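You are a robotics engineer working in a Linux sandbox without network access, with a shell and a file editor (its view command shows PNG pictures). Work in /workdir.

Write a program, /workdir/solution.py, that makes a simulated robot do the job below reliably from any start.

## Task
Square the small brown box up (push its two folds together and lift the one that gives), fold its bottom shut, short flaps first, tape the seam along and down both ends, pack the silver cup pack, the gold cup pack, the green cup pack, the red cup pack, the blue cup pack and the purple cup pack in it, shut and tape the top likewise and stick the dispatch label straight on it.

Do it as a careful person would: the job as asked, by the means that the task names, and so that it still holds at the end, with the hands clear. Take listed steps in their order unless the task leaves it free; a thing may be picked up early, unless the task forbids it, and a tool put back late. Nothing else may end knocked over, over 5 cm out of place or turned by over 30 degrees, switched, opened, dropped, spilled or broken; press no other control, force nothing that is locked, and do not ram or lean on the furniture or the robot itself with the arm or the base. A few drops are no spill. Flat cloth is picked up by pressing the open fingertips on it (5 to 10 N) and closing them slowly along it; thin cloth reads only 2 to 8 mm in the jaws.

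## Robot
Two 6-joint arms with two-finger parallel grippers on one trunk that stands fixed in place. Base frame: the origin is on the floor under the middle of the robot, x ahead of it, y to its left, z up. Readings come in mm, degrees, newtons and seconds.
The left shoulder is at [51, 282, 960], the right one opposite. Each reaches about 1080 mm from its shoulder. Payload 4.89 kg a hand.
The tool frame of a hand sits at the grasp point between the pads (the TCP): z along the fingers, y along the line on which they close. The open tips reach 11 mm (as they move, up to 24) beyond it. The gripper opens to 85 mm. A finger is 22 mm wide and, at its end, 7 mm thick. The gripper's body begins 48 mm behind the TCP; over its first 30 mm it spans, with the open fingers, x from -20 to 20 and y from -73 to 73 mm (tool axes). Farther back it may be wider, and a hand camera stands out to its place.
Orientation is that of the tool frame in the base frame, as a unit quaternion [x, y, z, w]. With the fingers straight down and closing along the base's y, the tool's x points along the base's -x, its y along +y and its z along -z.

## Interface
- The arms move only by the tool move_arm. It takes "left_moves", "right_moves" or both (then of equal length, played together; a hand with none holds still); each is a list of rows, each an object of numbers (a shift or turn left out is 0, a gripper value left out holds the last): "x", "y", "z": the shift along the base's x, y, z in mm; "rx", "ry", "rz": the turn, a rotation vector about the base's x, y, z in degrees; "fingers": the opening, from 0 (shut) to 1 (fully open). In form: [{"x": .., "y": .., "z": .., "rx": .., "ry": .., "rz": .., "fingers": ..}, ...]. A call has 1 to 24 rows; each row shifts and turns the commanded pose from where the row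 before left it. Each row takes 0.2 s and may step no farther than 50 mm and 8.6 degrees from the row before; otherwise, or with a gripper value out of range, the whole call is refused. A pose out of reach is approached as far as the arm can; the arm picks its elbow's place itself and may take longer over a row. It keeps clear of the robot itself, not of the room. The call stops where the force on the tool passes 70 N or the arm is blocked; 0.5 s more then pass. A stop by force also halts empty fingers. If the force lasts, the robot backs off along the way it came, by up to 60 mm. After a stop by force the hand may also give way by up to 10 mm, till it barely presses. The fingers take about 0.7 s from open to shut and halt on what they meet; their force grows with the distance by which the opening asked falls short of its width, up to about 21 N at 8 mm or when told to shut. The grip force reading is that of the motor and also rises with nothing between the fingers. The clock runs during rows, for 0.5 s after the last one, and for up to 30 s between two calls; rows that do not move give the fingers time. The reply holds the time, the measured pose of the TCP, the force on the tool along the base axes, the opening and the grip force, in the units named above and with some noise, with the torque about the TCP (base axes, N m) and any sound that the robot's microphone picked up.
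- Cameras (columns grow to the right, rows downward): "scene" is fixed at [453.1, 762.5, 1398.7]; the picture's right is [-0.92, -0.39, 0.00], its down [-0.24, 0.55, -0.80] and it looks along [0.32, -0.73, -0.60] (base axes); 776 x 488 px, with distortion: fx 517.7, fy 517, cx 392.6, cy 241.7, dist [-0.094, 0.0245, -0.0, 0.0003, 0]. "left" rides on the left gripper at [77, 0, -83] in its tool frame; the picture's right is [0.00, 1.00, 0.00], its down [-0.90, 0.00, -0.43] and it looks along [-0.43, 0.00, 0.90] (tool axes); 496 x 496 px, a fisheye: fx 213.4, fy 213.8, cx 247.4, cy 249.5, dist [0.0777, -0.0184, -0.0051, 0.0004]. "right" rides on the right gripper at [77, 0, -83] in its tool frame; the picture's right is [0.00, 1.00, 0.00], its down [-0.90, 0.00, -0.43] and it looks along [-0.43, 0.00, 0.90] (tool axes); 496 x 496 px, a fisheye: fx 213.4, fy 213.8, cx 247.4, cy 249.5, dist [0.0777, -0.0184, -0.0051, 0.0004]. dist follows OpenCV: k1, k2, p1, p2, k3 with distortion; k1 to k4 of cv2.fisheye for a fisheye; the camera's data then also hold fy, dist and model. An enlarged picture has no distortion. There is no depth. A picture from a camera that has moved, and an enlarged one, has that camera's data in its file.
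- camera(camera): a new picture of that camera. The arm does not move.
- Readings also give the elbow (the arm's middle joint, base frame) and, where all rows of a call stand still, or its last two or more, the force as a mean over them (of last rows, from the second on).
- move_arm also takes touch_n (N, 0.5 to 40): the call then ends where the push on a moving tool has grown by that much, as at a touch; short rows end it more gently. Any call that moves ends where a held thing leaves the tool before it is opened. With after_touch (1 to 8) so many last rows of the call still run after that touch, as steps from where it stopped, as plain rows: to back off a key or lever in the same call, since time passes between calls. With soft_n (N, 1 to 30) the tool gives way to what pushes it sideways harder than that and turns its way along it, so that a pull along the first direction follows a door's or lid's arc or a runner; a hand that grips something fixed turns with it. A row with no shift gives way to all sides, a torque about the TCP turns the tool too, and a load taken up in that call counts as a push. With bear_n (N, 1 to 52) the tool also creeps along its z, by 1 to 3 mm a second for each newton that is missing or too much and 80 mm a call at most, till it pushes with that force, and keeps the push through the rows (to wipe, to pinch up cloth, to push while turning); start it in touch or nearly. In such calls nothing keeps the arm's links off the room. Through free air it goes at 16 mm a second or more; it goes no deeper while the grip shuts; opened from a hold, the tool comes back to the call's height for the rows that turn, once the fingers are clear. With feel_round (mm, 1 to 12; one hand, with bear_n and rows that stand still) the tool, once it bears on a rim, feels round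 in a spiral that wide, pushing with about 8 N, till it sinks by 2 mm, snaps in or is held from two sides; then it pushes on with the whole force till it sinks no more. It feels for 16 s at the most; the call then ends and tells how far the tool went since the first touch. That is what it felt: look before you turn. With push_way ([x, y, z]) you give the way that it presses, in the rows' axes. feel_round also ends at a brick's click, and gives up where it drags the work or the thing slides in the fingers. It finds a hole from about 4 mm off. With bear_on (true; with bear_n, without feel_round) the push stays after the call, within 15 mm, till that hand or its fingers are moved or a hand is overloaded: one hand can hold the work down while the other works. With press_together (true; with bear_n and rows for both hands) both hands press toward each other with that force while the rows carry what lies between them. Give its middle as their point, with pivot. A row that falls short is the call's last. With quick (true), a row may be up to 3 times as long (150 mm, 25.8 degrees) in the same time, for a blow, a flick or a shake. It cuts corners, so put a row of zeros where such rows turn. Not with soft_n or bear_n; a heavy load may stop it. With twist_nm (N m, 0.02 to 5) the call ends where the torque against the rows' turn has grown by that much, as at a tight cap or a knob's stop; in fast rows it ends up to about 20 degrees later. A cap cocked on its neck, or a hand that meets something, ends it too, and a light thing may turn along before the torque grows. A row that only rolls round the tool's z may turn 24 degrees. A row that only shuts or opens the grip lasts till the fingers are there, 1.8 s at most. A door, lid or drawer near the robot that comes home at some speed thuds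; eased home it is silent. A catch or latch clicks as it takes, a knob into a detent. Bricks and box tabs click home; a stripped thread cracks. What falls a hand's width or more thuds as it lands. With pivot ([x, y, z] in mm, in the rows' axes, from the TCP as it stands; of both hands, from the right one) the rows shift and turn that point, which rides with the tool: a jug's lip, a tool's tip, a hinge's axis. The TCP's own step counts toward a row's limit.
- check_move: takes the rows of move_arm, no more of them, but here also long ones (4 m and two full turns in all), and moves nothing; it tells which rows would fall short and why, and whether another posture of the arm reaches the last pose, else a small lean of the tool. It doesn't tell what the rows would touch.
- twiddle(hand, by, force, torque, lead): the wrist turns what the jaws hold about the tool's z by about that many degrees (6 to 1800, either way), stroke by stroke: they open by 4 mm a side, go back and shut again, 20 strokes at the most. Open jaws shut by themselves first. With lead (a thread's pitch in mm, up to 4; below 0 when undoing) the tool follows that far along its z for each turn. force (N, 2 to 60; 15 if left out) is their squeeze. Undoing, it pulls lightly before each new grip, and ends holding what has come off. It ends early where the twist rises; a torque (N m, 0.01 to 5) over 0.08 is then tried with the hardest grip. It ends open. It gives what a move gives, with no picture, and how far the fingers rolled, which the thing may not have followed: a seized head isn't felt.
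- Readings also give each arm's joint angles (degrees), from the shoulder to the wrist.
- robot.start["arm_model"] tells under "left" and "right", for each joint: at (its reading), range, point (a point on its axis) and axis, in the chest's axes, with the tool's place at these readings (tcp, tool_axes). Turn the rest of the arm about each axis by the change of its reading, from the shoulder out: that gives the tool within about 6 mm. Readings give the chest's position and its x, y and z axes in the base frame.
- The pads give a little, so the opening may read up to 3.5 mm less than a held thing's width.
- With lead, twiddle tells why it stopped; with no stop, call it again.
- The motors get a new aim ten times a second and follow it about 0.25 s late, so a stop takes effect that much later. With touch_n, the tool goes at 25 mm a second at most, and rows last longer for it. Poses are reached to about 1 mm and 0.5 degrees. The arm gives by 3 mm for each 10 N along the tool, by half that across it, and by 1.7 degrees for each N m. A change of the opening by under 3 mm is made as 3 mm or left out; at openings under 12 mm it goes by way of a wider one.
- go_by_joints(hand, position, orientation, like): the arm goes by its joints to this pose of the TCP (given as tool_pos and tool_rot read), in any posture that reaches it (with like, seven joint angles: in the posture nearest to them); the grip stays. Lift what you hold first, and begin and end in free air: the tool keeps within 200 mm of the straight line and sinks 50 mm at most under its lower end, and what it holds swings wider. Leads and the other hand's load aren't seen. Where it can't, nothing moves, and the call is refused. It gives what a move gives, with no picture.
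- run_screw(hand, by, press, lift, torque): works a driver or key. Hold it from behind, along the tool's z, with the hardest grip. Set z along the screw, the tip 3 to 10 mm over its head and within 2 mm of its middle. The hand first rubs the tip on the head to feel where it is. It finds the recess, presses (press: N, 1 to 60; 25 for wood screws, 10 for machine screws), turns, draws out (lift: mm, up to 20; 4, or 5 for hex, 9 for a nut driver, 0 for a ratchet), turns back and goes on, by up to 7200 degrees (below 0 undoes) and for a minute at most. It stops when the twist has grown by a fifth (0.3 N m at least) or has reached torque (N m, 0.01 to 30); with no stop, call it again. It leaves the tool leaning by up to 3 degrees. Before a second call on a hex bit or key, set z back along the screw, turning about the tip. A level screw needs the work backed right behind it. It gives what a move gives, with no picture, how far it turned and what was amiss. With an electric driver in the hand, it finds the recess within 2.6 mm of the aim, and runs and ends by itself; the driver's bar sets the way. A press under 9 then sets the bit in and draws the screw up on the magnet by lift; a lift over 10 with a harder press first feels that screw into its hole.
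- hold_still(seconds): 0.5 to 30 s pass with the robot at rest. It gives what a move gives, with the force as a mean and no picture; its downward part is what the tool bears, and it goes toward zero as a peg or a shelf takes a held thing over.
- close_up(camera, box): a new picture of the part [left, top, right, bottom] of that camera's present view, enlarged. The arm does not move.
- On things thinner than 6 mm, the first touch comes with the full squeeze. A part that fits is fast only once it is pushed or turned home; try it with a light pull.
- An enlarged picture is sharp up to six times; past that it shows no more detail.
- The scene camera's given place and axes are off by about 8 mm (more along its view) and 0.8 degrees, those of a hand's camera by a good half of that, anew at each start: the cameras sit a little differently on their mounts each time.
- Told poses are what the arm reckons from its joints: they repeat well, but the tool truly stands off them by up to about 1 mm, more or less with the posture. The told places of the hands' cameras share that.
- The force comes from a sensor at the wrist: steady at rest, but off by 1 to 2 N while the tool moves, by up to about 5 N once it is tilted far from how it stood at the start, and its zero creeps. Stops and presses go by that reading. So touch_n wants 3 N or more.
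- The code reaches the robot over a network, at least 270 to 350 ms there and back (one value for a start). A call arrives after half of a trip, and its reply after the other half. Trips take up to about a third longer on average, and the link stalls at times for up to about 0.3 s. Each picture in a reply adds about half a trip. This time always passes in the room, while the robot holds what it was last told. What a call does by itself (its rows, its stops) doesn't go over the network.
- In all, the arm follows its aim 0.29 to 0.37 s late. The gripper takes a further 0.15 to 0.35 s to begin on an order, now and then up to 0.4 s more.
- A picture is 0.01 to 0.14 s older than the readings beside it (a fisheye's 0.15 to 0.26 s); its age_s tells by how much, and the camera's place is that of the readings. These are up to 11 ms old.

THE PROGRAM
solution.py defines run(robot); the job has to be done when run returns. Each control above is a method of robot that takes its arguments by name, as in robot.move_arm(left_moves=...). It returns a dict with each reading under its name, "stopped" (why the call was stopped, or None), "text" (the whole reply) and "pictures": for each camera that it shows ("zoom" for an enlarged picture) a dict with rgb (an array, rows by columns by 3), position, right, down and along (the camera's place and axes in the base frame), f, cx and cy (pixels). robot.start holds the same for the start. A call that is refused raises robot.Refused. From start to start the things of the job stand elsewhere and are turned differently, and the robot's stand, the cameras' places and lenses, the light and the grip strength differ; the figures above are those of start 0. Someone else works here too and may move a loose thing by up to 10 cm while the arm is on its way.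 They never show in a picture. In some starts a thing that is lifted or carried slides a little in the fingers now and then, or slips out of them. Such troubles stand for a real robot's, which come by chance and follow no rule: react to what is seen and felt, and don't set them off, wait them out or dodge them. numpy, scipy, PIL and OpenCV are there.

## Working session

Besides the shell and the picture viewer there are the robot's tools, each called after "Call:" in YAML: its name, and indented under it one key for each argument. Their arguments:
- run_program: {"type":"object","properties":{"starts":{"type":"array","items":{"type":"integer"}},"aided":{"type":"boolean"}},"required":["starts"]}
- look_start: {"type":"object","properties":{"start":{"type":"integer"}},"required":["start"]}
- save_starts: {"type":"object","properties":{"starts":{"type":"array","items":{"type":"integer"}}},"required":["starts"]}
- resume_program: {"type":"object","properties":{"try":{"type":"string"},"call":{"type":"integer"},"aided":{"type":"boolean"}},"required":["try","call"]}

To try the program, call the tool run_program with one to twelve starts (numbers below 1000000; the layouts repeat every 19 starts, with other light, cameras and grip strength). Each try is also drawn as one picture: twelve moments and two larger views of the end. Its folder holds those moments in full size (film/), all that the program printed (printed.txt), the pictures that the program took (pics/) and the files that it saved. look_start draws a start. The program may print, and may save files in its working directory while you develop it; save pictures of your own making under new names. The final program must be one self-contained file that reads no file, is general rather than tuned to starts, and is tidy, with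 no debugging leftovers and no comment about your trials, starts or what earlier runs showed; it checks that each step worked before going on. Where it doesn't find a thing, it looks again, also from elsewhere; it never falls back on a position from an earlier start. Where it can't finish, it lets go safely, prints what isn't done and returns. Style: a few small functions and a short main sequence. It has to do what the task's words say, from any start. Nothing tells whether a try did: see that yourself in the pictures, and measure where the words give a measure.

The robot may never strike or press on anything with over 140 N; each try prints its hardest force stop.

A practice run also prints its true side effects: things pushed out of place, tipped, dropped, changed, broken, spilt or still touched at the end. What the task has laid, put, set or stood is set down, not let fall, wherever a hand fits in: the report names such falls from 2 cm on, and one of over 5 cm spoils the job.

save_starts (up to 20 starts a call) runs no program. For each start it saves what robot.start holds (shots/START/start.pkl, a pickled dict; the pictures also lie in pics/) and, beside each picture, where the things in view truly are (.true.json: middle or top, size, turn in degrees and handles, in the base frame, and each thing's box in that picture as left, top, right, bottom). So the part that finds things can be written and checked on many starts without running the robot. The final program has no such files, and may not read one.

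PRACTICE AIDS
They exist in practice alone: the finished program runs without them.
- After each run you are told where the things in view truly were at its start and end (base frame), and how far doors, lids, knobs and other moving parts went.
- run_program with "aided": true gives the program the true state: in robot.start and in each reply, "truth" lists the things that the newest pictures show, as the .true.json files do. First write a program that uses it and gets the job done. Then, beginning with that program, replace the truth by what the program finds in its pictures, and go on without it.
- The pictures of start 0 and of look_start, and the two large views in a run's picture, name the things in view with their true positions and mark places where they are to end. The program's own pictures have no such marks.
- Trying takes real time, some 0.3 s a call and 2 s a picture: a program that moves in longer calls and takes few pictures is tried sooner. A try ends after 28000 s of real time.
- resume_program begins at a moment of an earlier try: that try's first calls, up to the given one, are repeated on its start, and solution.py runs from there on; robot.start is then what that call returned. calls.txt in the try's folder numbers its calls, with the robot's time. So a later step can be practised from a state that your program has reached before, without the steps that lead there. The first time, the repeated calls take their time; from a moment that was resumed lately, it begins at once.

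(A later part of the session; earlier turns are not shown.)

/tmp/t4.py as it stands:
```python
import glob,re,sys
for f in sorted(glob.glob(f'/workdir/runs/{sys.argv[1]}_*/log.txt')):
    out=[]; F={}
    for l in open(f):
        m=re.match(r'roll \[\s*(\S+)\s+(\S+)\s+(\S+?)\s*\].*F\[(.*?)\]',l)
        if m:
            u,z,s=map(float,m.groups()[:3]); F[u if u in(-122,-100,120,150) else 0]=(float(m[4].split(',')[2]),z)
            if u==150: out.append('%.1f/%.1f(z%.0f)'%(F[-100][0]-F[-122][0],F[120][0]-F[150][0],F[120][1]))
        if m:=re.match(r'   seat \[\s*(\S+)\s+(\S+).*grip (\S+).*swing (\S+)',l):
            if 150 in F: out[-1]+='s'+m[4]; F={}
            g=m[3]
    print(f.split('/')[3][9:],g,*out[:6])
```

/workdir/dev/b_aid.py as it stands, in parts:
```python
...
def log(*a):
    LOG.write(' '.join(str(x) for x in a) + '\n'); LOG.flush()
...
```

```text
truly, at the start (base frame, mm): small brown box middle [800.0, 281.0, 742.0], turned -105.0 degrees; silver cup pack middle [717.0, -67.0, 774.0], turned 119.0 degrees; small brown box inside top [757.0, 293.0, 833.0], turned -105.0 degrees; gold cup pack middle [763.0, -253.0, 774.0], turned -83.0 degrees; green cup pack middle [822.0, -76.0, 774.0], turned -58.0 degrees; red cup pack middle [641.0, -173.0, 774.0], turned 134.0 degrees; blue cup pack middle [780.0, -174.0, 774.0], turned -89.0 degrees; purple cup pack middle [883.0, -223.0, 774.0], turned -179.0 degrees; dispatch label middle [992.0, -115.0, 815.0], turned -65.0 degrees; small brown box back bottom flap middle [660.0, 134.0, 752.0], turned to 0.0 degrees (shut 90.0, open 0.0); small brown box front bottom flap middle [708.0, 307.0, 742.0], turned to 0.0 degrees (shut 90.0, open 0.0); small brown box left bottom flap middle [722.0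, 345.0, 749.0], turned to 0.0 degrees (shut 90.0, open 0.0); small brown box right bottom flap middle [653.0, 94.0, 745.0], turned to -0.0 degrees (shut 90.0, open 0.0); small brown box back wall middle [752.0, 108.0, 752.0], turned to 178.0 degrees (shut 90.0, open 0.0); small brown box left wall middle [811.0, 320.0, 749.0], turned to 2.0 degrees (shut 90.0, open 0.0)
truly, at the end (base frame, mm): small brown box middle [654.0, 220.0, 792.0], turned 37.0 degrees; dispatch label middle [679.0, 173.0, 845.0], turned -53.0 degrees; small brown box left top flap middle [639.0, 94.0, 839.0], turned to 90.0 degrees (shut 90.0, open 0.0); small brown box front top flap middle [681.0, 184.0, 843.0], turned to 90.2 degrees (shut 90.0, open 0.0); small brown box left wall middle [602.0, 67.0, 792.0], turned to 90.5 degrees (shut 90.0, open 0.0); small brown box back top flap middle [735.0, 108.0, 843.0], turned to 90.2 degrees (shut 90.0, open 0.0); small brown box right top flap middle [777.0, 198.0, 837.0], turned to 92.9 degrees (shut 90.0, open 0.0); small brown box back wall middle [762.0, 72.0, 792.0], turned to 89.5 degrees (shut 90.0, open 0.0); red tape gun middle [755.0, 529.0, 769.0], turned -8.0 degrees
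truly, parts that move: small brown box back bottom flap turns from 90 (shut) to 0 (open) degrees: 0 at the start, 0 to 90.4 on the way, 90 at the end; small brown box front bottom flap turns from 90 (shut) to 0 (open) degrees: 0 at the start, 0 to 90.4 on the way, 90 at the end; small brown box left bottom flap turns from 90 (shut) to 0 (open) degrees: 0 at the start, -1.5 to 157.6 on the way, 90 at the end; small brown box right bottom flap turns from 90 (shut) to 0 (open) degrees: -0 at the start, -0.8 to 153.6 on the way, 89.7 at the end; small brown box back wall turns from 90 (shut) to 0 (open) degrees: 178 at the start, 45 to 178 on the way, 89.5 at the end; small brown box left wall turns from 90 (shut) to 0 (open) degrees: 2 at the start, 2 to 135 on the way, 90.5 at the end; small brown box back top flap turns from 90 (shut) to 0 (open) degrees: 0 at the start, -0.4 to 90.3 on the way, 90.2 at the end; small brown box right wall turns from 90 (shut) to 0 (open) degrees: 2 at the start, 2 to 135 on the way, 90.5 at the end

start 142: the program ran to its end; ended at 1083 s after 507 calls; force stops 0; side effects: none; picture: runs/081_start142/film.png
truly, at the start (base frame, mm): small brown box middle [771.0, 325.0, 742.0], turned -97.0 degrees; silver cup pack middle [704.0, -60.0, 774.0], turned -145.0 degrees; small brown box inside top [727.0, 330.0, 833.0], turned -97.0 degrees; gold cup pack middle [789.0, -72.0, 774.0], turned -81.0 degrees; green cup pack middle [907.0, -69.0, 774.0], turned -82.0 degrees; red cup pack middle [712.0, -161.0, 774.0], turned -114.0 degrees; blue cup pack middle [815.0, -154.0, 774.0], turned 159.0 degrees; purple cup pack middle [895.0, -155.0, 774.0], turned 9.0 degrees; dispatch label middle [1019.0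, -60.0, 815.0], turned -81.0 degrees; small brown box back bottom flap middle [654.0, 158.0, 752.0], turned to 0.0 degrees (shut 90.0, open 0.0); small brown box front bottom flap middle [675.0, 336.0, 742.0], turned to 0.0 degrees (shut 90.0, open 0.0); small brown box left bottom flap middle [684.0, 376.0, 749.0], turned to 0.0 degrees (shut 90.0, open 0.0); small brown box right bottom flap middle [653.0, 118.0, 745.0], turned to -0.0 degrees (shut 90.0, open 0.0); small brown box back wall middle [750.0, 147.0, 752.0], turned to 178.0 degrees (shut 90.0, open 0.0); small brown box left wall middle [776.0, 365.0, 749.0], turned to 2.0 degrees (shut 90.0, open 0.0); small brown box right wall middle [745.0, 106.0, 745.0], turned to 2.0 degrees (shut 90.0, open 0.0)
truly, at the end (base frame, mm): small brown box middle [652.0, 220.0, 792.0], turned 36.0 degrees; dispatch label middle [678.0, 176.0, 845.0], turned -54.0 degrees; small brown box left top flap middle [637.0, 97.0, 839.0], turned to 89.9 degrees (shut 90.0, open 0.0); small brown box front top flap middle [679.0, 183.0, 843.0], turned to 90.2 degrees (shut 90.0, open 0.0); small brown box left wall middle [601.0, 70.0, 792.0], turned to 88.6 degrees (shut 90.0, open 0.0); small brown box back top flap middle [737.0, 111.0, 843.0], turned to 90.2 degrees (shut 90.0, open 0.0); small brown box right top flap middle [778.0, 197.0, 837.0], turned to 92.8 degrees (shut 90.0, open 0.0); small brown box back wall middle [763.0, 74.0, 792.0], turned to 91.4 degrees (shut 90.0, open 0.0); small brown box right wall middle [815.0, 225.0, 792.0], turned to 88.6 degrees (shut 90.0, open 0.0)
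truly, parts that move: small brown box back bottom flap turns from 90 (shut) to 0 (open) degrees: 0 at the start, 0 to 90.4 on the way, 90 at the end; small brown box front bottom flap turns from 90 (shut) to 0 (open) degrees: 0 at the start, 0 to 90.3 on the way, 90 at the end; small brown box left bottom flap turns from 90 (shut) to 0 (open) degrees: 0 at the start, -1 to 154.5 on the way, 90 at the end; small brown box right bottom flap turns from 90 (shut) to 0 (open) degrees: -0 at the start, -0.7 to 156.6 on the way, 89.8 at the end; small brown box back wall turns from 90 (shut) to 0 (open) degrees: 178 at the start, 45 to 178 on the way, 91.4 at the end; small brown box left wall turns from 90 (shut) to 0 (open) degrees: 2 at the start, 2 to 135 on the way, 88.6 at the end; small brown box right wall turns from 90 (shut) to 0 (open) degrees: 2 at the start, 2 to 135 on the way, 88.6 at the end; small brown box left top flap turns from 90 (shut) to 0 (open) degrees: 0 at the start, 0 to 104.2 on the way, 89.9 at the end

start 143: the program ran to its end; ended at 1084 s after 507 calls; force stops 0; side effects: none; picture: runs/081_start143/film.png
truly, at the start (base frame, mm): small brown box middle [811.0, 244.0, 742.0], turned -106.0 degrees; silver cup pack middle [671.0, -139.0, 774.0], turned -7.0 degrees; small brown box inside top [768.0, 256.0, 833.0], turned -106.0 degrees; gold cup pack middle [897.0, -177.0, 774.0], turned -128.0 degrees; green cup pack middle [674.0, -264.0, 774.0], turned -154.0 degrees; red cup pack middle [906.0, -275.0, 774.0], turned -102.0 degrees; blue cup pack middle [803.0, -262.0, 774.0], turned -86.0 degrees; purple cup pack middle [769.0, -183.0, 774.0], turned 3.0 degrees; dispatch label middle [1019.0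, -190.0, 815.0], turned -77.0 degrees; small brown box back bottom flap middle [668.0, 98.0, 752.0], turned to 0.0 degrees (shut 90.0, open 0.0); small brown box right bottom flap middle [661.0, 58.0, 745.0], turned to -0.0 degrees (shut 90.0, open 0.0); small brown box front bottom flap middle [718.0, 270.0, 742.0], turned to 0.0 degrees (shut 90.0, open 0.0); small brown box left bottom flap middle [733.0, 308.0, 749.0], turned to 0.0 degrees (shut 90.0, open 0.0); small brown box back wall middle [761.0, 71.0, 752.0], turned to 178.0 degrees (shut 90.0, open 0.0); small brown box right wall middle [749.0, 32.0, 745.0], turned to 2.0 degrees (shut 90.0, open 0.0)
truly, at the end (base frame, mm): small brown box middle [653.0, 223.0, 792.0], turned 37.0 degrees; dispatch label middle [679.0, 176.0, 845.0], turned -54.0 degrees; small brown box left top flap middle [639.0, 96.0, 839.0], turned to 89.9 degrees (shut 90.0, open 0.0); small brown box front top flap middle [681.0, 186.0, 843.0], turned to 90.2 degrees (shut 90.0, open 0.0); small brown box left wall middle [601.0, 69.0, 792.0], turned to 91.0 degrees (shut 90.0, open 0.0); small brown box back top flap middle [733.0, 110.0, 843.0], turned to 90.2 degrees (shut 90.0, open 0.0); small brown box right top flap middle [775.0, 201.0, 837.0], turned to 93.1 degrees (shut 90.0, open 0.0); small brown box back wall middle [761.0, 74.0, 792.0], turned to 89.0 degrees (shut 90.0, open 0.0); small brown box right wall middle [813.0, 227.0, 792.0], turned to 91.0 degrees (shut 90.0, open 0.0); red tape gun middle [821.0, 518.0, 769.0], turned -5.0 degrees
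truly, parts that move: small brown box back bottom flap turns from 90 (shut) to 0 (open) degrees: 0 at the start, 0 to 90.4 on the way, 90 at the end; small brown box right bottom flap turns from 90 (shut) to 0 (open) degrees: -0 at the start, -0.3 to 156.7 on the way, 89.8 at the end; small brown box front bottom flap turns from 90 (shut) to 0 (open) degrees: 0 at the start, -0.6 to 90.4 on the way, 90 at the end; small brown box left bottom flap turns from 90 (shut) to 0 (open) degrees: 0 at the start, -3.3 to 156.4 on the way, 90 at the end; small brown box back wall turns from 90 (shut) to 0 (open) degrees: 178 at the start, 45 to 178 on the way, 89 at the end; small brown box right wall turns from 90 (shut) to 0 (open) degrees: 2 at the start, 2 to 135 on the way, 91 at the end; small brown box back top flap turns from 90 (shut) to 0 (open) degrees: 0 at the start, 0 to 90.3 on the way, 90.2 at the end; small brown box left wall turns from 90 (shut) to 0 (open) degrees: 2 at the start, 2 to 135 on the way, 91 at the end

start 144: the program ran to its end; ended at 920 s after 451 calls; force stops 0; side effects: none; picture: runs/081_start144/film.png
truly, at the start (base frame, mm): small brown box middle [728.0, 224.0, 742.0], turned -85.0 degrees; silver cup pack middle [700.0, -181.0, 774.0], turned -50.0 degrees; small brown box inside top [684.0, 220.0, 833.0], turned -85.0 degrees; gold cup pack middle [794.0, -181.0, 774.0], turned -104.0 degrees; green cup pack middle [787.0, -273.0, 774.0], turned -151.0 degrees; red cup pack middle [695.0, -271.0, 774.0], turned 6.0 degrees; blue cup pack middle [876.0, -214.0, 774.0], turned -175.0 degrees; purple cup pack middle [886.0, -288.0, 774.0], turned -176.0 degrees; dispatch label middle [1004.0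, -177.0, 815.0], turned -69.0 degrees; small brown box front bottom flap middle [632.0, 216.0, 742.0], turned to 0.0 degrees (shut 90.0, open 0.0); small brown box left bottom flap middle [632.0, 256.0, 749.0], turned to 0.0 degrees (shut 90.0, open 0.0); small brown box back bottom flap middle [648.0, 37.0, 752.0], turned to 0.0 degrees (shut 90.0, open 0.0); small brown box right bottom flap middle [656.0, -3.0, 745.0], turned to -0.0 degrees (shut 90.0, open 0.0); small brown box left wall middle [724.0, 264.0, 749.0], turned to 2.0 degrees (shut 90.0, open 0.0); small brown box back wall middle [744.0, 45.0, 752.0], turned to 178.0 degrees (shut 90.0, open 0.0); small brown box right wall middle [748.0, 5.0, 745.0], turned to 2.0 degrees (shut 90.0, open 0.0)
truly, at the end (base frame, mm): small brown box middle [710.0, 223.0, 792.0], turned 0.0 degrees; silver cup pack middle [689.0, 130.0, 778.0], turned -11.0 degrees; gold cup pack middle [722.0, 185.0, 778.0], turned -104.0 degrees; green cup pack middle [720.0, 77.0, 778.0], turned -155.0 degrees; red cup pack middle [202.0, -99.0, 71.0], turned -4.0 degrees; blue cup pack middle [623.0, 136.0, 781.0], turned -128.0 degrees; purple cup pack middle [652.0, 190.0, 782.0], turned -165.0 degrees; dispatch label middle [1004.0, -177.0, 815.0], turned -69.0 degrees; small brown box back top flap middle [710.0, 41.0, 889.0], turned to 1.0 degrees (shut 90.0, open 0.0); small brown box front top flap middle [710.0, 223.0, 889.0], turned to 0.7 degrees (shut 90.0, open 0.0); small brown box left top flap middle [578.0, 132.0, 885.0], turned to 0.4 degrees (shut 90.0, open 0.0); small brown box back wall middle [710.0, 40.0, 792.0], turned to 90.4 degrees (shut 90.0, open 0.0); small brown box left wall middle [578.0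, 132.0, 792.0], turned to 89.6 degrees (shut 90.0, open 0.0); small brown box right top flap middle [842.0, 131.0, 885.0], turned to -0.0 degrees (shut 90.0, open 0.0); small brown box left bottom flap middle [624.0, 132.0, 746.0], turned to 90.1 degrees (shut 90.0, open 0.0); small brown box back bottom flap middle [710.0, 85.0, 742.0], turned to 90.3 degrees (shut 90.0, open 0.0)
truly, parts that move: small brown box front bottom flap turns from 90 (shut) to 0 (open) degrees: 0 at the start, 0 to 90.4 on the way, 90.3 at the end; small brown box left bottom flap turns from 90 (shut) to 0 (open) degrees: 0 at the start, -2.1 to 156.1 on the way, 90.1 at the end; small brown box back bottom flap turns from 90 (shut) to 0 (open) degrees: 0 at the start, 0 to 90.4 on the way, 90.3 at the end; small brown box right bottom flap turns from 90 (shut) to 0 (open) degrees: -0 at the start, -0.4 to 155.2 on the way, 90.6 at the end; small brown box left wall turns from 90 (shut) to 0 (open) degrees: 2 at the start, 2 to 135 on the way, 89.6 at the end; small brown box back wall turns from 90 (shut) to 0 (open) degrees: 178 at the start, 45 to 178 on the way, 90.4 at the end; small brown box right wall turns from 90 (shut) to 0 (open) degrees: 2 at the start, 2 to 135 on the way, 89.6 at the end; small brown box right top flap turns from 90 (shut) to 0 (open) degrees: -0 at the start, -0 to -0 on the way, -0 at the end
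Stopped, because a cup pack is missing from the box. Not done: pack the cup packs, fold the top shut, tape the top, stick the label on.

start 145: the program ran to its end; ended at 1130 s after 530 calls; force stops 0; side effects: none; picture: runs/081_start145/film.png
truly, at the start (base frame, mm): small brown box middle [762.0, 245.0, 742.0], turned -68.0 degrees; silver cup pack middle [670.0, -156.0, 774.0], turned -97.0 degrees; small brown box inside top [720.0, 229.0, 833.0], turned -68.0 degrees; gold cup pack middle [761.0, -145.0, 774.0], turned -101.0 degrees; green cup pack middle [864.0, -121.0, 774.0], turned 147.0 degrees; red cup pack middle [691.0, -241.0, 774.0], turned 31.0 degrees; blue cup pack middle [778.0, -228.0, 774.0], turned -166.0 degrees; purple cup pack middle [888.0, -278.0, 774.0], turned -91.0 degrees; dispatch label middle [1037.0, -180.0, 815.0], turned -62.0 degrees; small brown box left bottom flap middle [661.0, 249.0, 749.0], turned to 0.0 degrees (shut 90.0, open 0.0); small brown box front bottom flap middle [672.0, 210.0, 742.0], turned to 0.0 degrees (shut 90.0, open 0.0); small brown box left wall middle [747.0, 283.0, 749.0], turned to 2.0 degrees (shut 90.0, open 0.0); small brown box back bottom flap middle [738.0, 43.0, 752.0], turned to 0.0 degrees (shut 90.0, open 0.0)
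truly, at the end (base frame, mm): small brown box middle [662.0, 225.0, 792.0], turned 36.0 degrees; dispatch label middle [689.0, 177.0, 845.0], turned -54.0 degrees; small brown box left top flap middle [646.0, 97.0, 839.0], turned to 90.0 degrees (shut 90.0, open 0.0); small brown box front top flap middle [689.0, 189.0, 843.0], turned to 90.2 degrees (shut 90.0, open 0.0); small brown box left wall middle [608.0, 71.0, 792.0], turned to 91.8 degrees (shut 90.0, open 0.0); small brown box back top flap middle [739.0, 111.0, 843.0], turned to 90.2 degrees (shut 90.0, open 0.0); small brown box right top flap middle [783.0, 202.0, 837.0], turned to 92.7 degrees (shut 90.0, open 0.0); small brown box back wall middle [766.0, 74.0, 792.0], turned to 88.2 degrees (shut 90.0, open 0.0)
truly, parts that move: small brown box left bottom flap turns from 90 (shut) to 0 (open) degrees: 0 at the start, -2.7 to 155.1 on the way, 90 at the end; small brown box front bottom flap turns from 90 (shut) to 0 (open) degrees: 0 at the start, -0.1 to 90.4 on the way, 90 at the end; small brown box left wall turns from 90 (shut) to 0 (open) degrees: 2 at the start, 2 to 135 on the way, 91.8 at the end; small brown box back bottom flap turns from 90 (shut) to 0 (open) degrees: 0 at the start, 0 to 90.3 on the way, 90 at the end; small brown box left top flap turns from 90 (shut) to 0 (open) degrees: 0 at the start, 0 to 104.2 on the way, 90 at the end; small brown box back wall turns from 90 (shut) to 0 (open) degrees: 178 at the start, 45 to 178 on the way, 88.2 at the end; small brown box back top flap turns from 90 (shut) to 0 (open) degrees: 0 at the start, -0.3 to 90.3 on the way, 90.2 at the end; small brown box right bottom flap turns from 90 (shut) to 0 (open) degrees: -0 at the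 start, -0.4 to 156 on the way, 89.7 at the end

start 146: the program ran to its end; ended at 1075 s after 506 calls; force stops 0; side effects: none; picture: runs/081_start146/film.png
truly, at the start (base frame, mm): small brown box middle [811.0, 254.0, 742.0], turned -101.0 degrees; silver cup pack middle [647.0, -120.0, 774.0], turned -156.0 degrees; small brown box inside top [767.0, 263.0, 833.0], turned -101.0 degrees; gold cup pack middle [787.0, -117.0, 774.0], turned 142.0 degrees; green cup pack middle [882.0, -278.0, 774.0], turned -168.0 degrees; red cup pack middle [679.0, -233.0, 774.0], turned -51.0 degrees; blue cup pack middle [773.0, -232.0, 774.0], turned -74.0 degrees; purple cup pack middle [945.0, -40.0, 774.0], turned 83.0 degrees; dispatch label middle [993.0, -183.0, 815.0], turned -79.0 degrees; small brown box front bottom flap middle [716.0, 272.0, 742.0], turned to 0.0 degrees (shut 90.0, open 0.0); small brown box back bottom flap middle [683.0, 95.0, 752.0], turned to 0.0 degrees (shut 90.0, open 0.0); small brown box left bottom flap middle [727.0, 311.0, 749.0], turned to 0.0 degrees (shut 90.0, open 0.0); small brown box right bottom flap middle [679.0, 55.0, 745.0], turned to -0.0 degrees (shut 90.0, open 0.0); small brown box left wall middle [818.0, 294.0, 749.0], turned to 2.0 degrees (shut 90.0, open 0.0); small brown box back wall middle [777.0, 78.0, 752.0], turned to 178.0 degrees (shut 90.0, open 0.0)
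truly, at the end (base frame, mm): small brown box middle [656.0, 224.0, 792.0], turned 37.0 degrees; dispatch label middle [682.0, 178.0, 845.0], turned -54.0 degrees; small brown box left top flap middle [641.0, 98.0, 839.0], turned to 89.9 degrees (shut 90.0, open 0.0); small brown box front top flap middle [683.0, 188.0, 843.0], turned to 90.2 degrees (shut 90.0, open 0.0); small brown box left wall middle [604.0, 71.0, 792.0], turned to 90.8 degrees (shut 90.0, open 0.0); small brown box back top flap middle [736.0, 112.0, 843.0], turned to 90.2 degrees (shut 90.0, open 0.0); small brown box right top flap middle [778.0, 202.0, 837.0], turned to 93.2 degrees (shut 90.0, open 0.0); small brown box back wall middle [764.0, 76.0, 792.0], turned to 89.2 degrees (shut 90.0, open 0.0); small brown box right wall middle [815.0, 229.0, 792.0], turned to 90.8 degrees (shut 90.0, open 0.0); red tape gun middle [846.0, 524.0, 769.0], turned -23.0 degrees
truly, parts that move: small brown box front bottom flap turns from 90 (shut) to 0 (open) degrees: 0 at the start, 0 to 90.4 on the way, 90 at the end; small brown box back bottom flap turns from 90 (shut) to 0 (open) degrees: 0 at the start, 0 to 90.4 on the way, 90 at the end; small brown box left bottom flap turns from 90 (shut) to 0 (open) degrees: 0 at the start, -1.2 to 154 on the way, 90 at the end; small brown box right bottom flap turns from 90 (shut) to 0 (open) degrees: -0 at the start, -0.3 to 155.7 on the way, 89.7 at the end; small brown box left wall turns from 90 (shut) to 0 (open) degrees: 2 at the start, 2 to 135 on the way, 90.8 at the end; small brown box back wall turns from 90 (shut) to 0 (open) degrees: 178 at the start, 45 to 178 on the way, 89.2 at the end; small brown box back top flap turns from 90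 (shut) to 0 (open) degrees: 0 at the start, -0.1 to 90.3 on the way, 90.2 at the end; small brown box left top flap turns from 90 (shut) to 0 (open) degrees: 0 at the start, 0 to 104.5 on the way, 89.9 at the end

start 147: the program ran to its end; ended at 1162 s after 541 calls; force stops 0; side effects: none; picture: runs/081_start147/film.png
truly, at the start (base frame, mm): small brown box middle [761.0, 327.0, 742.0], turned -94.0 degrees; silver cup pack middle [669.0, -92.0, 774.0], turned -117.0 degrees; small brown box inside top [716.0, 331.0, 833.0], turned -94.0 degrees; gold cup pack middle [780.0, -52.0, 774.0], turned -3.0 degrees; green cup pack middle [853.0, -52.0, 774.0], turned 92.0 degrees; red cup pack middle [633.0, -219.0, 774.0], turned -159.0 degrees; blue cup pack middle [715.0, -174.0, 774.0], turned -1.0 degrees; purple cup pack middle [892.0, -247.0, 774.0], turned 12.0 degrees; dispatch label middle [961.0, -125.0, 815.0], turned -66.0 degrees; small brown box left bottom flap middle [672.0, 374.0, 749.0], turned to 0.0 degrees (shut 90.0, open 0.0); small brown box front bottom flap middle [665.0, 334.0, 742.0], turned to 0.0 degrees (shut 90.0, open 0.0); small brown box left wall middle [764.0, 367.0, 749.0], turned to 2.0 degrees (shut 90.0, open 0.0); small brown box back bottom flap middle [651.0, 155.0, 752.0], turned to 0.0 degrees (shut 90.0, open 0.0); small brown box back wall middle [747.0, 148.0, 752.0], turned to 178.0 degrees (shut 90.0, open 0.0); small brown box right bottom flap middle [652.0, 115.0, 745.0], turned to -0.0 degrees (shut 90.0, open 0.0); small brown box left top flap middle [856.0, 360.0, 749.0], turned to 0.0 degrees (shut 90.0, open 0.0)
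truly, at the end (base frame, mm): small brown box middle [654.0, 222.0, 792.0], turned 38.0 degrees; dispatch label middle [679.0, 177.0, 845.0], turned -53.0 degrees; small brown box left top flap middle [640.0, 95.0, 839.0], turned to 89.9 degrees (shut 90.0, open 0.0); small brown box front top flap middle [682.0, 186.0, 843.0], turned to 90.2 degrees (shut 90.0, open 0.0); small brown box left wall middle [603.0, 68.0, 792.0], turned to 91.4 degrees (shut 90.0, open 0.0); small brown box back top flap middle [734.0, 110.0, 843.0], turned to 90.2 degrees (shut 90.0, open 0.0); small brown box right top flap middle [776.0, 202.0, 837.0], turned to 93.3 degrees (shut 90.0, open 0.0); small brown box back wall middle [762.0, 74.0, 792.0], turned to 88.6 degrees (shut 90.0, open 0.0); small brown box right wall middle [812.0, 229.0, 792.0], turned to 91.4 degrees (shut 90.0, open 0.0)
truly, parts that move: small brown box left bottom flap turns from 90 (shut) to 0 (open) degrees: 0 at the start, -1.7 to 155 on the way, 90 at the end; small brown box front bottom flap turns from 90 (shut) to 0 (open) degrees: 0 at the start, 0 to 90.4 on the way, 90 at the end; small brown box left wall turns from 90 (shut) to 0 (open) degrees: 2 at the start, 2 to 135 on the way, 91.4 at the end; small brown box back bottom flap turns from 90 (shut) to 0 (open) degrees: 0 at the start, 0 to 90.4 on the way, 90 at the end; small brown box back wall turns from 90 (shut) to 0 (open) degrees: 178 at the start, 45 to 178 on the way, 88.6 at the end; small brown box right bottom flap turns from 90 (shut) to 0 (open) degrees: -0 at the start, -0.7 to 154.8 on the way, 89.7 at the end; small brown box left top flap turns from 90 (shut) to 0 (open) degrees: 0 at the start, 0 to 104.2 on the way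, 89.9 at the end; small brown box right wall turns from 90 (shut) to 0 (open) degrees: 2 at the start, 2 to 135 on the way, 91.4 at the end

start 148: the program ran to its end; ended at 1095 s after 511 calls; force stops 0; side effects: none; picture: runs/081_start148/film.png
truly, at the start (base frame, mm): small brown box middle [755.0, 263.0, 742.0], turned -93.0 degrees; silver cup pack middle [791.0, -225.0, 774.0], turned 99.0 degrees; small brown box inside top [710.0, 265.0, 833.0], turned -93.0 degrees; gold cup pack middle [721.0, -80.0, 774.0], turned -94.0 degrees; green cup pack middle [901.0, -189.0, 774.0], turned -62.0 degrees; red cup pack middle [683.0, -179.0, 774.0], turned 69.0 degrees; blue cup pack middle [701.0, -282.0, 774.0], turned -15.0 degrees; purple cup pack middle [946.0, -273.0, 774.0], turned -161.0 degrees; dispatch label middle [1061.0, -137.0, 815.0], turned -87.0 degrees; small brown box left bottom flap middle [664.0, 307.0, 749.0], turned to 0.0 degrees (shut 90.0, open 0.0); small brown box front bottom flap middle [659.0, 268.0, 742.0], turned to 0.0 degrees (shut 90.0, open 0.0); small brown box left wall middle [757.0, 303.0, 749.0], turned to 2.0 degrees (shut 90.0, open 0.0); small brown box left top flap middle [849.0, 299.0, 749.0], turned to 0.0 degrees (shut 90.0, open 0.0); small brown box back bottom flap middle [651.0, 88.0, 752.0], turned to 0.0 degrees (shut 90.0, open 0.0); small brown box front top flap middle [851.0, 259.0, 742.0], turned to 0.0 degrees (shut 90.0, open 0.0); small brown box back wall middle [747.0, 84.0, 752.0], turned to 178.0 degrees (shut 90.0, open 0.0)
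truly, at the end (base frame, mm): small brown box middle [655.0, 224.0, 792.0], turned 37.0 degrees; dispatch label middle [681.0, 180.0, 845.0], turned -53.0 degrees; small brown box left top flap middle [641.0, 97.0, 839.0], turned to 89.9 degrees (shut 90.0, open 0.0); small brown box front top flap middle [683.0, 188.0, 843.0], turned to 90.2 degrees (shut 90.0, open 0.0); small brown box left wall middle [605.0, 70.0, 792.0], turned to 91.0 degrees (shut 90.0, open 0.0); small brown box back top flap middle [736.0, 112.0, 843.0], turned to 90.2 degrees (shut 90.0, open 0.0); small brown box right top flap middle [778.0, 203.0, 836.0], turned to 93.5 degrees (shut 90.0, open 0.0); small brown box back wall middle [764.0, 76.0, 792.0], turned to 89.0 degrees (shut 90.0, open 0.0); small brown box right wall middle [814.0, 230.0, 792.0], turned to 91.0 degrees (shut 90.0, open 0.0)
truly, parts that move: small brown box left bottom flap turns from 90 (shut) to 0 (open) degrees: 0 at the start, -1.2 to 156.4 on the way, 90 at the end; small brown box front bottom flap turns from 90 (shut) to 0 (open) degrees: 0 at the start, 0 to 90.4 on the way, 90 at the end; small brown box left wall turns from 90 (shut) to 0 (open) degrees: 2 at the start, 2 to 135 on the way, 91 at the end; small brown box left top flap turns from 90 (shut) to 0 (open) degrees: 0 at the start, 0 to 104.2 on the way, 89.9 at the end; small brown box back bottom flap turns from 90 (shut) to 0 (open) degrees: 0 at the start, 0 to 90.4 on the way, 90 at the end; small brown box front top flap turns from 90 (shut) to 0 (open) degrees: 0 at the start, 0 to 90.4 on the way, 90.2 at the end; small brown box back wall turns from 90 (shut) to 0 (open) degrees: 178 at the start, 45 to 178 on the way, 89 at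 the end; small brown box right bottom flap turns from 90 (shut) to 0 (open) degrees: -0 at the start, -0.3 to 153.4 on the way, 89.8 at the end

start 149: the program ran to its end; ended at 1178 s after 537 calls; force stops 0; side effects: none; picture: runs/081_start149/film.png
truly, at the start (base frame, mm): small brown box middle [738.0, 287.0, 742.0], turned -73.0 degrees; silver cup pack middle [715.0, -165.0, 774.0], turned 147.0 degrees; small brown box inside top [696.0, 274.0, 833.0], turned -73.0 degrees; gold cup pack middle [743.0, -66.0, 774.0], turned -115.0 degrees; green cup pack middle [977.0, -238.0, 774.0], turned -76.0 degrees; red cup pack middle [837.0, -112.0, 774.0], turned -15.0 degrees; blue cup pack middle [639.0, -84.0, 774.0], turned -174.0 degrees; purple cup pack middle [830.0, -206.0, 774.0], turned -13.0 degrees; dispatch label middle [950.0, -127.0, 815.0], turned -82.0 degrees; small brown box front bottom flap middle [646.0, 258.0, 742.0], turned to 0.0 degrees (shut 90.0, open 0.0); small brown box back bottom flap middle [700.0, 86.0, 752.0], turned to 0.0 degrees (shut 90.0, open 0.0); small brown box left bottom flap middle [638.0, 298.0, 749.0], turned to 0.0 degrees (shut 90.0, open 0.0); small brown box back wall middle [792.0, 115.0, 752.0], turned to 178.0 degrees (shut 90.0, open 0.0); small brown box left wall middle [726.0, 325.0, 749.0], turned to 2.0 degrees (shut 90.0, open 0.0); small brown box front top flap middle [830.0, 315.0, 742.0], turned to 0.0 degrees (shut 90.0, open 0.0); small brown box left top flap middle [814.0, 353.0, 749.0], turned to 0.0 degrees (shut 90.0, open 0.0)
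truly, at the end (base frame, mm): small brown box middle [654.0, 222.0, 792.0], turned 37.0 degrees; dispatch label middle [681.0, 178.0, 845.0], turned -53.0 degrees; small brown box left top flap middle [639.0, 95.0, 839.0], turned to 89.9 degrees (shut 90.0, open 0.0); small brown box front top flap middle [682.0, 186.0, 843.0], turned to 90.2 degrees (shut 90.0, open 0.0); small brown box left wall middle [602.0, 68.0, 792.0], turned to 91.1 degrees (shut 90.0, open 0.0); small brown box back top flap middle [734.0, 109.0, 843.0], turned to 90.2 degrees (shut 90.0, open 0.0); small brown box right top flap middle [776.0, 200.0, 838.0], turned to 92.1 degrees (shut 90.0, open 0.0); small brown box back wall middle [761.0, 73.0, 792.0], turned to 88.9 degrees (shut 90.0, open 0.0); small brown box right wall middle [813.0, 226.0, 792.0], turned to 91.1 degrees (shut 90.0, open 0.0); small brown box front bottom flap middle [682.0, 186.0, 742.0], turned to 90.0 degrees (shut 90.0, open 0.0); red tape gun middle [797.0, 573.0, 769.0], turned 0.0 degrees
truly, parts that move: small brown box front bottom flap turns from 90 (shut) to 0 (open) degrees: 0 at the start, 0 to 90.4 on the way, 90 at the end; small brown box back bottom flap turns from 90 (shut) to 0 (open) degrees: 0 at the start, 0 to 90.4 on the way, 90 at the end; small brown box left bottom flap turns from 90 (shut) to 0 (open) degrees: 0 at the start, -1 to 154.9 on the way, 90 at the end; small brown box back wall turns from 90 (shut) to 0 (open) degrees: 178 at the start, 45 to 178 on the way, 88.9 at the end; small brown box left wall turns from 90 (shut) to 0 (open) degrees: 2 at the start, 2 to 135 on the way, 91.1 at the end; small brown box front top flap turns from 90 (shut) to 0 (open) degrees: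 0 at the start, -0.1 to 90.3 on the way, 90.2 at the end; small brown box left top flap turns from 90 (shut) to 0 (open) degrees: 0 at the start, 0 to 104.2 on the way, 89.9 at the end; small brown box back top flap turns from 90 (shut) to 0 (open) degrees: 0 at the start, 0 to 90.3 on the way, 90.2 at the end
```

```bash
cd /workdir/dev; python3 sumry.py 081 | cut -c1-300; cat > tapes.sh <<'E'
for d in /workdir/runs/$1_start*; do echo -n "${d##*start} "; grep -h "^   tape \[\|SLIP\|^== STEP [37]" $d/log.txt | awk '{ if ($1=="tape" && NF>8) {m=999; gsub(/\[|\]/," "); for(i=2;i<=NF;i++) if ($i+0<m) m=$i+0; printf "R%d ", m} else if ($1=="tape") {gsub(/ +/," "); printf "%s ", $0} else if ($1=="SLIP") printf "SLIP "; else printf "| " }'; echo; done
E
bash tapes.sh 081; python3 /tmp/t4.py 081
```

```text
start138 37.4 r L
start139 38.9 r 4:slip216 L
start140 37.3 r 7:seat0.56 7:seat0.56 7:seat0.56 L
start141 23.8 r L
start142 39.6 r L
start143 20.9 r L
start144 30.6 r 3:seat0.59 5:slip293 5:THUD293 5:THUD294 stray0.83 stray0.48 stray0.48 stray0.42 stray0.41 5:slip361 5:THUD361 stray0.86 stray0.51 stray0.48 stray0.47 stray0.39 stray0.86 stray0.51 stray0.65 stray0.47 stray0.48 TROUBLE a cup pack is missing from the box
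start145 24.0 r 4:slip220 close0.31 L
start146 38.4 r 5:slip331 L
start147 29.5 r 4:slip218 5:slip256 5:THUD256 L
start148 31.8 r 5:slip251 5:slip273 5:slip311 5:slip331 7:slip429 L
start149 37.9 r 3:slip135 onroll set6 L
138 |  tape [43. 25. 25. 26.] R26 |  tape [43. 26. 24. 29.] R40 
139 |  tape [42. 23. 24. 29.] R29 |  tape [44. 32. 30. 35.] R43 
140 |  tape [43. 22. 23. 21.] R25 |  tape [44. 24. 23. 26.] R40 
141 |  tape [39. 19. 22. 24.] R28 |  tape [43. 25. 28. 33.] R44 
142 |  tape [42. 21. 23. 26.] R28 |  tape [44. 26. 24. 25.] R45 
143 |  tape [40. 22. 25. 26.] R28 |  tape [42. 29. 28. 31.] R46 
144 |  tape [39. 17. 20. 21.] R27 
145 |  tape [42. 24. 25. 26.] R27 |  tape [42. 30. 28. 32.] R43 
146 |  tape [40. 24. 25. 28.] R27 |  tape [44. 28. 26. 28.] R43 
147 |  tape [42. 20. 19. 20.] R27 |  tape [46. 24. 24. 25.] R35 
148 |  tape [42. 22. 27. 27.] R29 |  tape [44. 27. 24. 26.] R42 
149 | SLIP  tape [39. 24. 24. 25.] R29 |  tape [42. 27. 28. 32.] R44 
138 37.4 7.1/5.9(z5)s1.9 8.5/5.1(z5)s1.6
139 38.9 8.1/5.1(z6)s3.4 6.7/5.3(z6)s4.1
140 37.3 6.8/4.3(z8)s0.9 7.1/3.7(z8)s-1.2
141 23.8 7.1/3.4(z6)s1.0 7.3/5.0(z6)s0.8
142 39.6 7.3/3.5(z6)s1.2 6.5/3.2(z6)s2.3
143 20.9 7.3/3.6(z6)s0.2 7.6/2.9(z6)s1.2
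144 30.6 5.1/4.1(z6)s-2.5
145 24.0 7.9/2.2(z7)s0.4 5.0/2.9(z8)s0.5
146 38.4 7.2/4.3(z6)s2.8 6.0/1.9(z8)s2.2
147 29.5 8.2/3.7(z5)s4.0 7.5/3.9(z3)s3.2
148 31.8 7.6/4.2(z7)s2.7 6.4/4.4(z6)s2.3
149 37.9 6.7/2.4(z6)s3.6 7.6/1.9(z6)s0.7
```

```bash
cd /workdir/runs; f=081_start144/log.txt; n=$(grep -n "left the tool" $f | tail -1 | cut -d: -f1); sed -n "$((n-8)),$((n+14))p" $f | cut -c1-200; grep -h "left the tool" 0[67]*/log.txt 08*/log.txt | wc -l
```

```text
set 1 #343 t=723 | r e[0. 0. 0.] F[0.5,0.8,-0.7] w47.6
   stands 0.99 [ -0.9   2.  -48.2] t0
   slot [-55.  51. -43.] 270
   close [ 883. -291.  740.] 1.0 [-3. -3.]
   close [ 882. -291.  740.] 0.99 [-4. -3.]
   way (265, 15)
cup gripped, force 3.1 #358 t=749 | r e[-0.6  0.3  1. ] F[0.6,-0.4,2.9] w47.6
   low way (60, 155, 20) 8.5
   ! #361 move_arm 757.2 heard: thud stopped in row 7 (right hand): the held thing left the tool; the commanded pose is now the
   box standing_shape [707.9 134.   -0.2 188.1] 0.88
     T#369 btf=1 bw=90 ftf=1 lbf=90 ltf=0 lw=90 rtf=-0 | in None None | front [710.0, 223.0, 792.0] 0.0 90
   cup red [765. -17. 803.] -0.29
   cup purple [764. -19. 803.] 0.8
   stock ['silver', 'gold', 'green', 'blue'] ['purple']
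     T#382 silver cup pack [689.0, 130.0, 778.0] -11.0 0
     T#382 gold cup pack [719.0, 185.0, 778.0] -106.0 0
     T#382 green cup pack [720.0, 77.0, 778.0] -155.0 0
     T#382 red cup pack [202.0, -99.0, 71.0] -4.0 90
     T#382 purple cup pack [767.0, -18.0, 774.0] -168.0 0
   stray [992.  49. 766.] 0.6 -> [999.  30. 766.] 270 True 0.86
     T#385 silver cup pack [689.0, 130.0, 778.0] -11.0 0
     T#385 gold cup pack [719.0, 185.0, 778.0] -106.0 0
     T#385 green cup pack [720.0, 77.0, 778.0] -155.0 0
446
```

```bash
cd /workdir/dev; ls; wc -l *.py | tail -30; cat build.py
```

```text
a_base.py
b_aid.py
b_eyes.py
build.py
c_find.py
d_steps.py
dry.py
dry_gun.py
dry_stray.py
e_main.py
ends.py
exp.py
farleg.py
insp.py
kin.py
last.sh
lay.py
mc.py
mc2.py
mk.sh
mock.py
mont.py
old
pic.py
py
steps.sh
stocks.py
strays.py
sumry.py
tapecheck.py
tapes.sh
tv.py
vis.py
   279 a_base.py
    69 b_aid.py
   258 b_eyes.py
    17 build.py
   141 c_find.py
   878 d_steps.py
    65 dry.py
    11 dry_gun.py
    40 dry_stray.py
    33 e_main.py
    15 ends.py
    11 exp.py
    22 farleg.py
     4 insp.py
    39 kin.py
    15 lay.py
    23 mc.py
    29 mc2.py
    66 mock.py
    16 mont.py
    10 pic.py
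    22 stocks.py
    10 strays.py
    25 sumry.py
    18 tapecheck.py
    34 tv.py
    47 vis.py
  2197 total
"""build.py [final] [resume=RUN:STEP] [stop=STEP]"""
import sys,re,base64,pickle,glob,os
os.chdir('/workdir/dev'); A=dict((a.split('=')+[''])[:2] for a in sys.argv[1:])
F=['a_base.py','b_aid.py','b_eyes.py','c_find.py','d_steps.py','e_main.py']
if 'final' in A:
    F.remove('b_aid.py'); out=[]
    for l in ''.join(open(f).read() for f in F).split('\n'):
        if '# dev: ' in l: out.append(re.match(' *',l)[0]+l.split('# dev: ')[1])
        elif not l.endswith('# dev'): out.append(l)
    s='\n'.join(out)
else:
    s=''.join(open(f).read() for f in F)
    if 'resume' in A:
        r,k=A['resume'].split(':'); d=glob.glob(f'/workdir/runs/{r}*')[0]; b=open(f'{d}/state{k}.pkl','rb').read()
        s=s.replace('RESUME = None','RESUME = %r'%base64.b64encode(b).decode()); print('resume',os.path.basename(d),'call',pickle.loads(b)['n'])
    if 'stop' in A: s=s.replace('STOP_AT = None','STOP_AT = '+A['stop']).replace("raise SystemExit","raise Trouble('stop')")
open(A.get('out','/workdir/solution.py'),'w').write(s); compile(s,'s','exec'); print(len(s.split('\n')),'lines')
```

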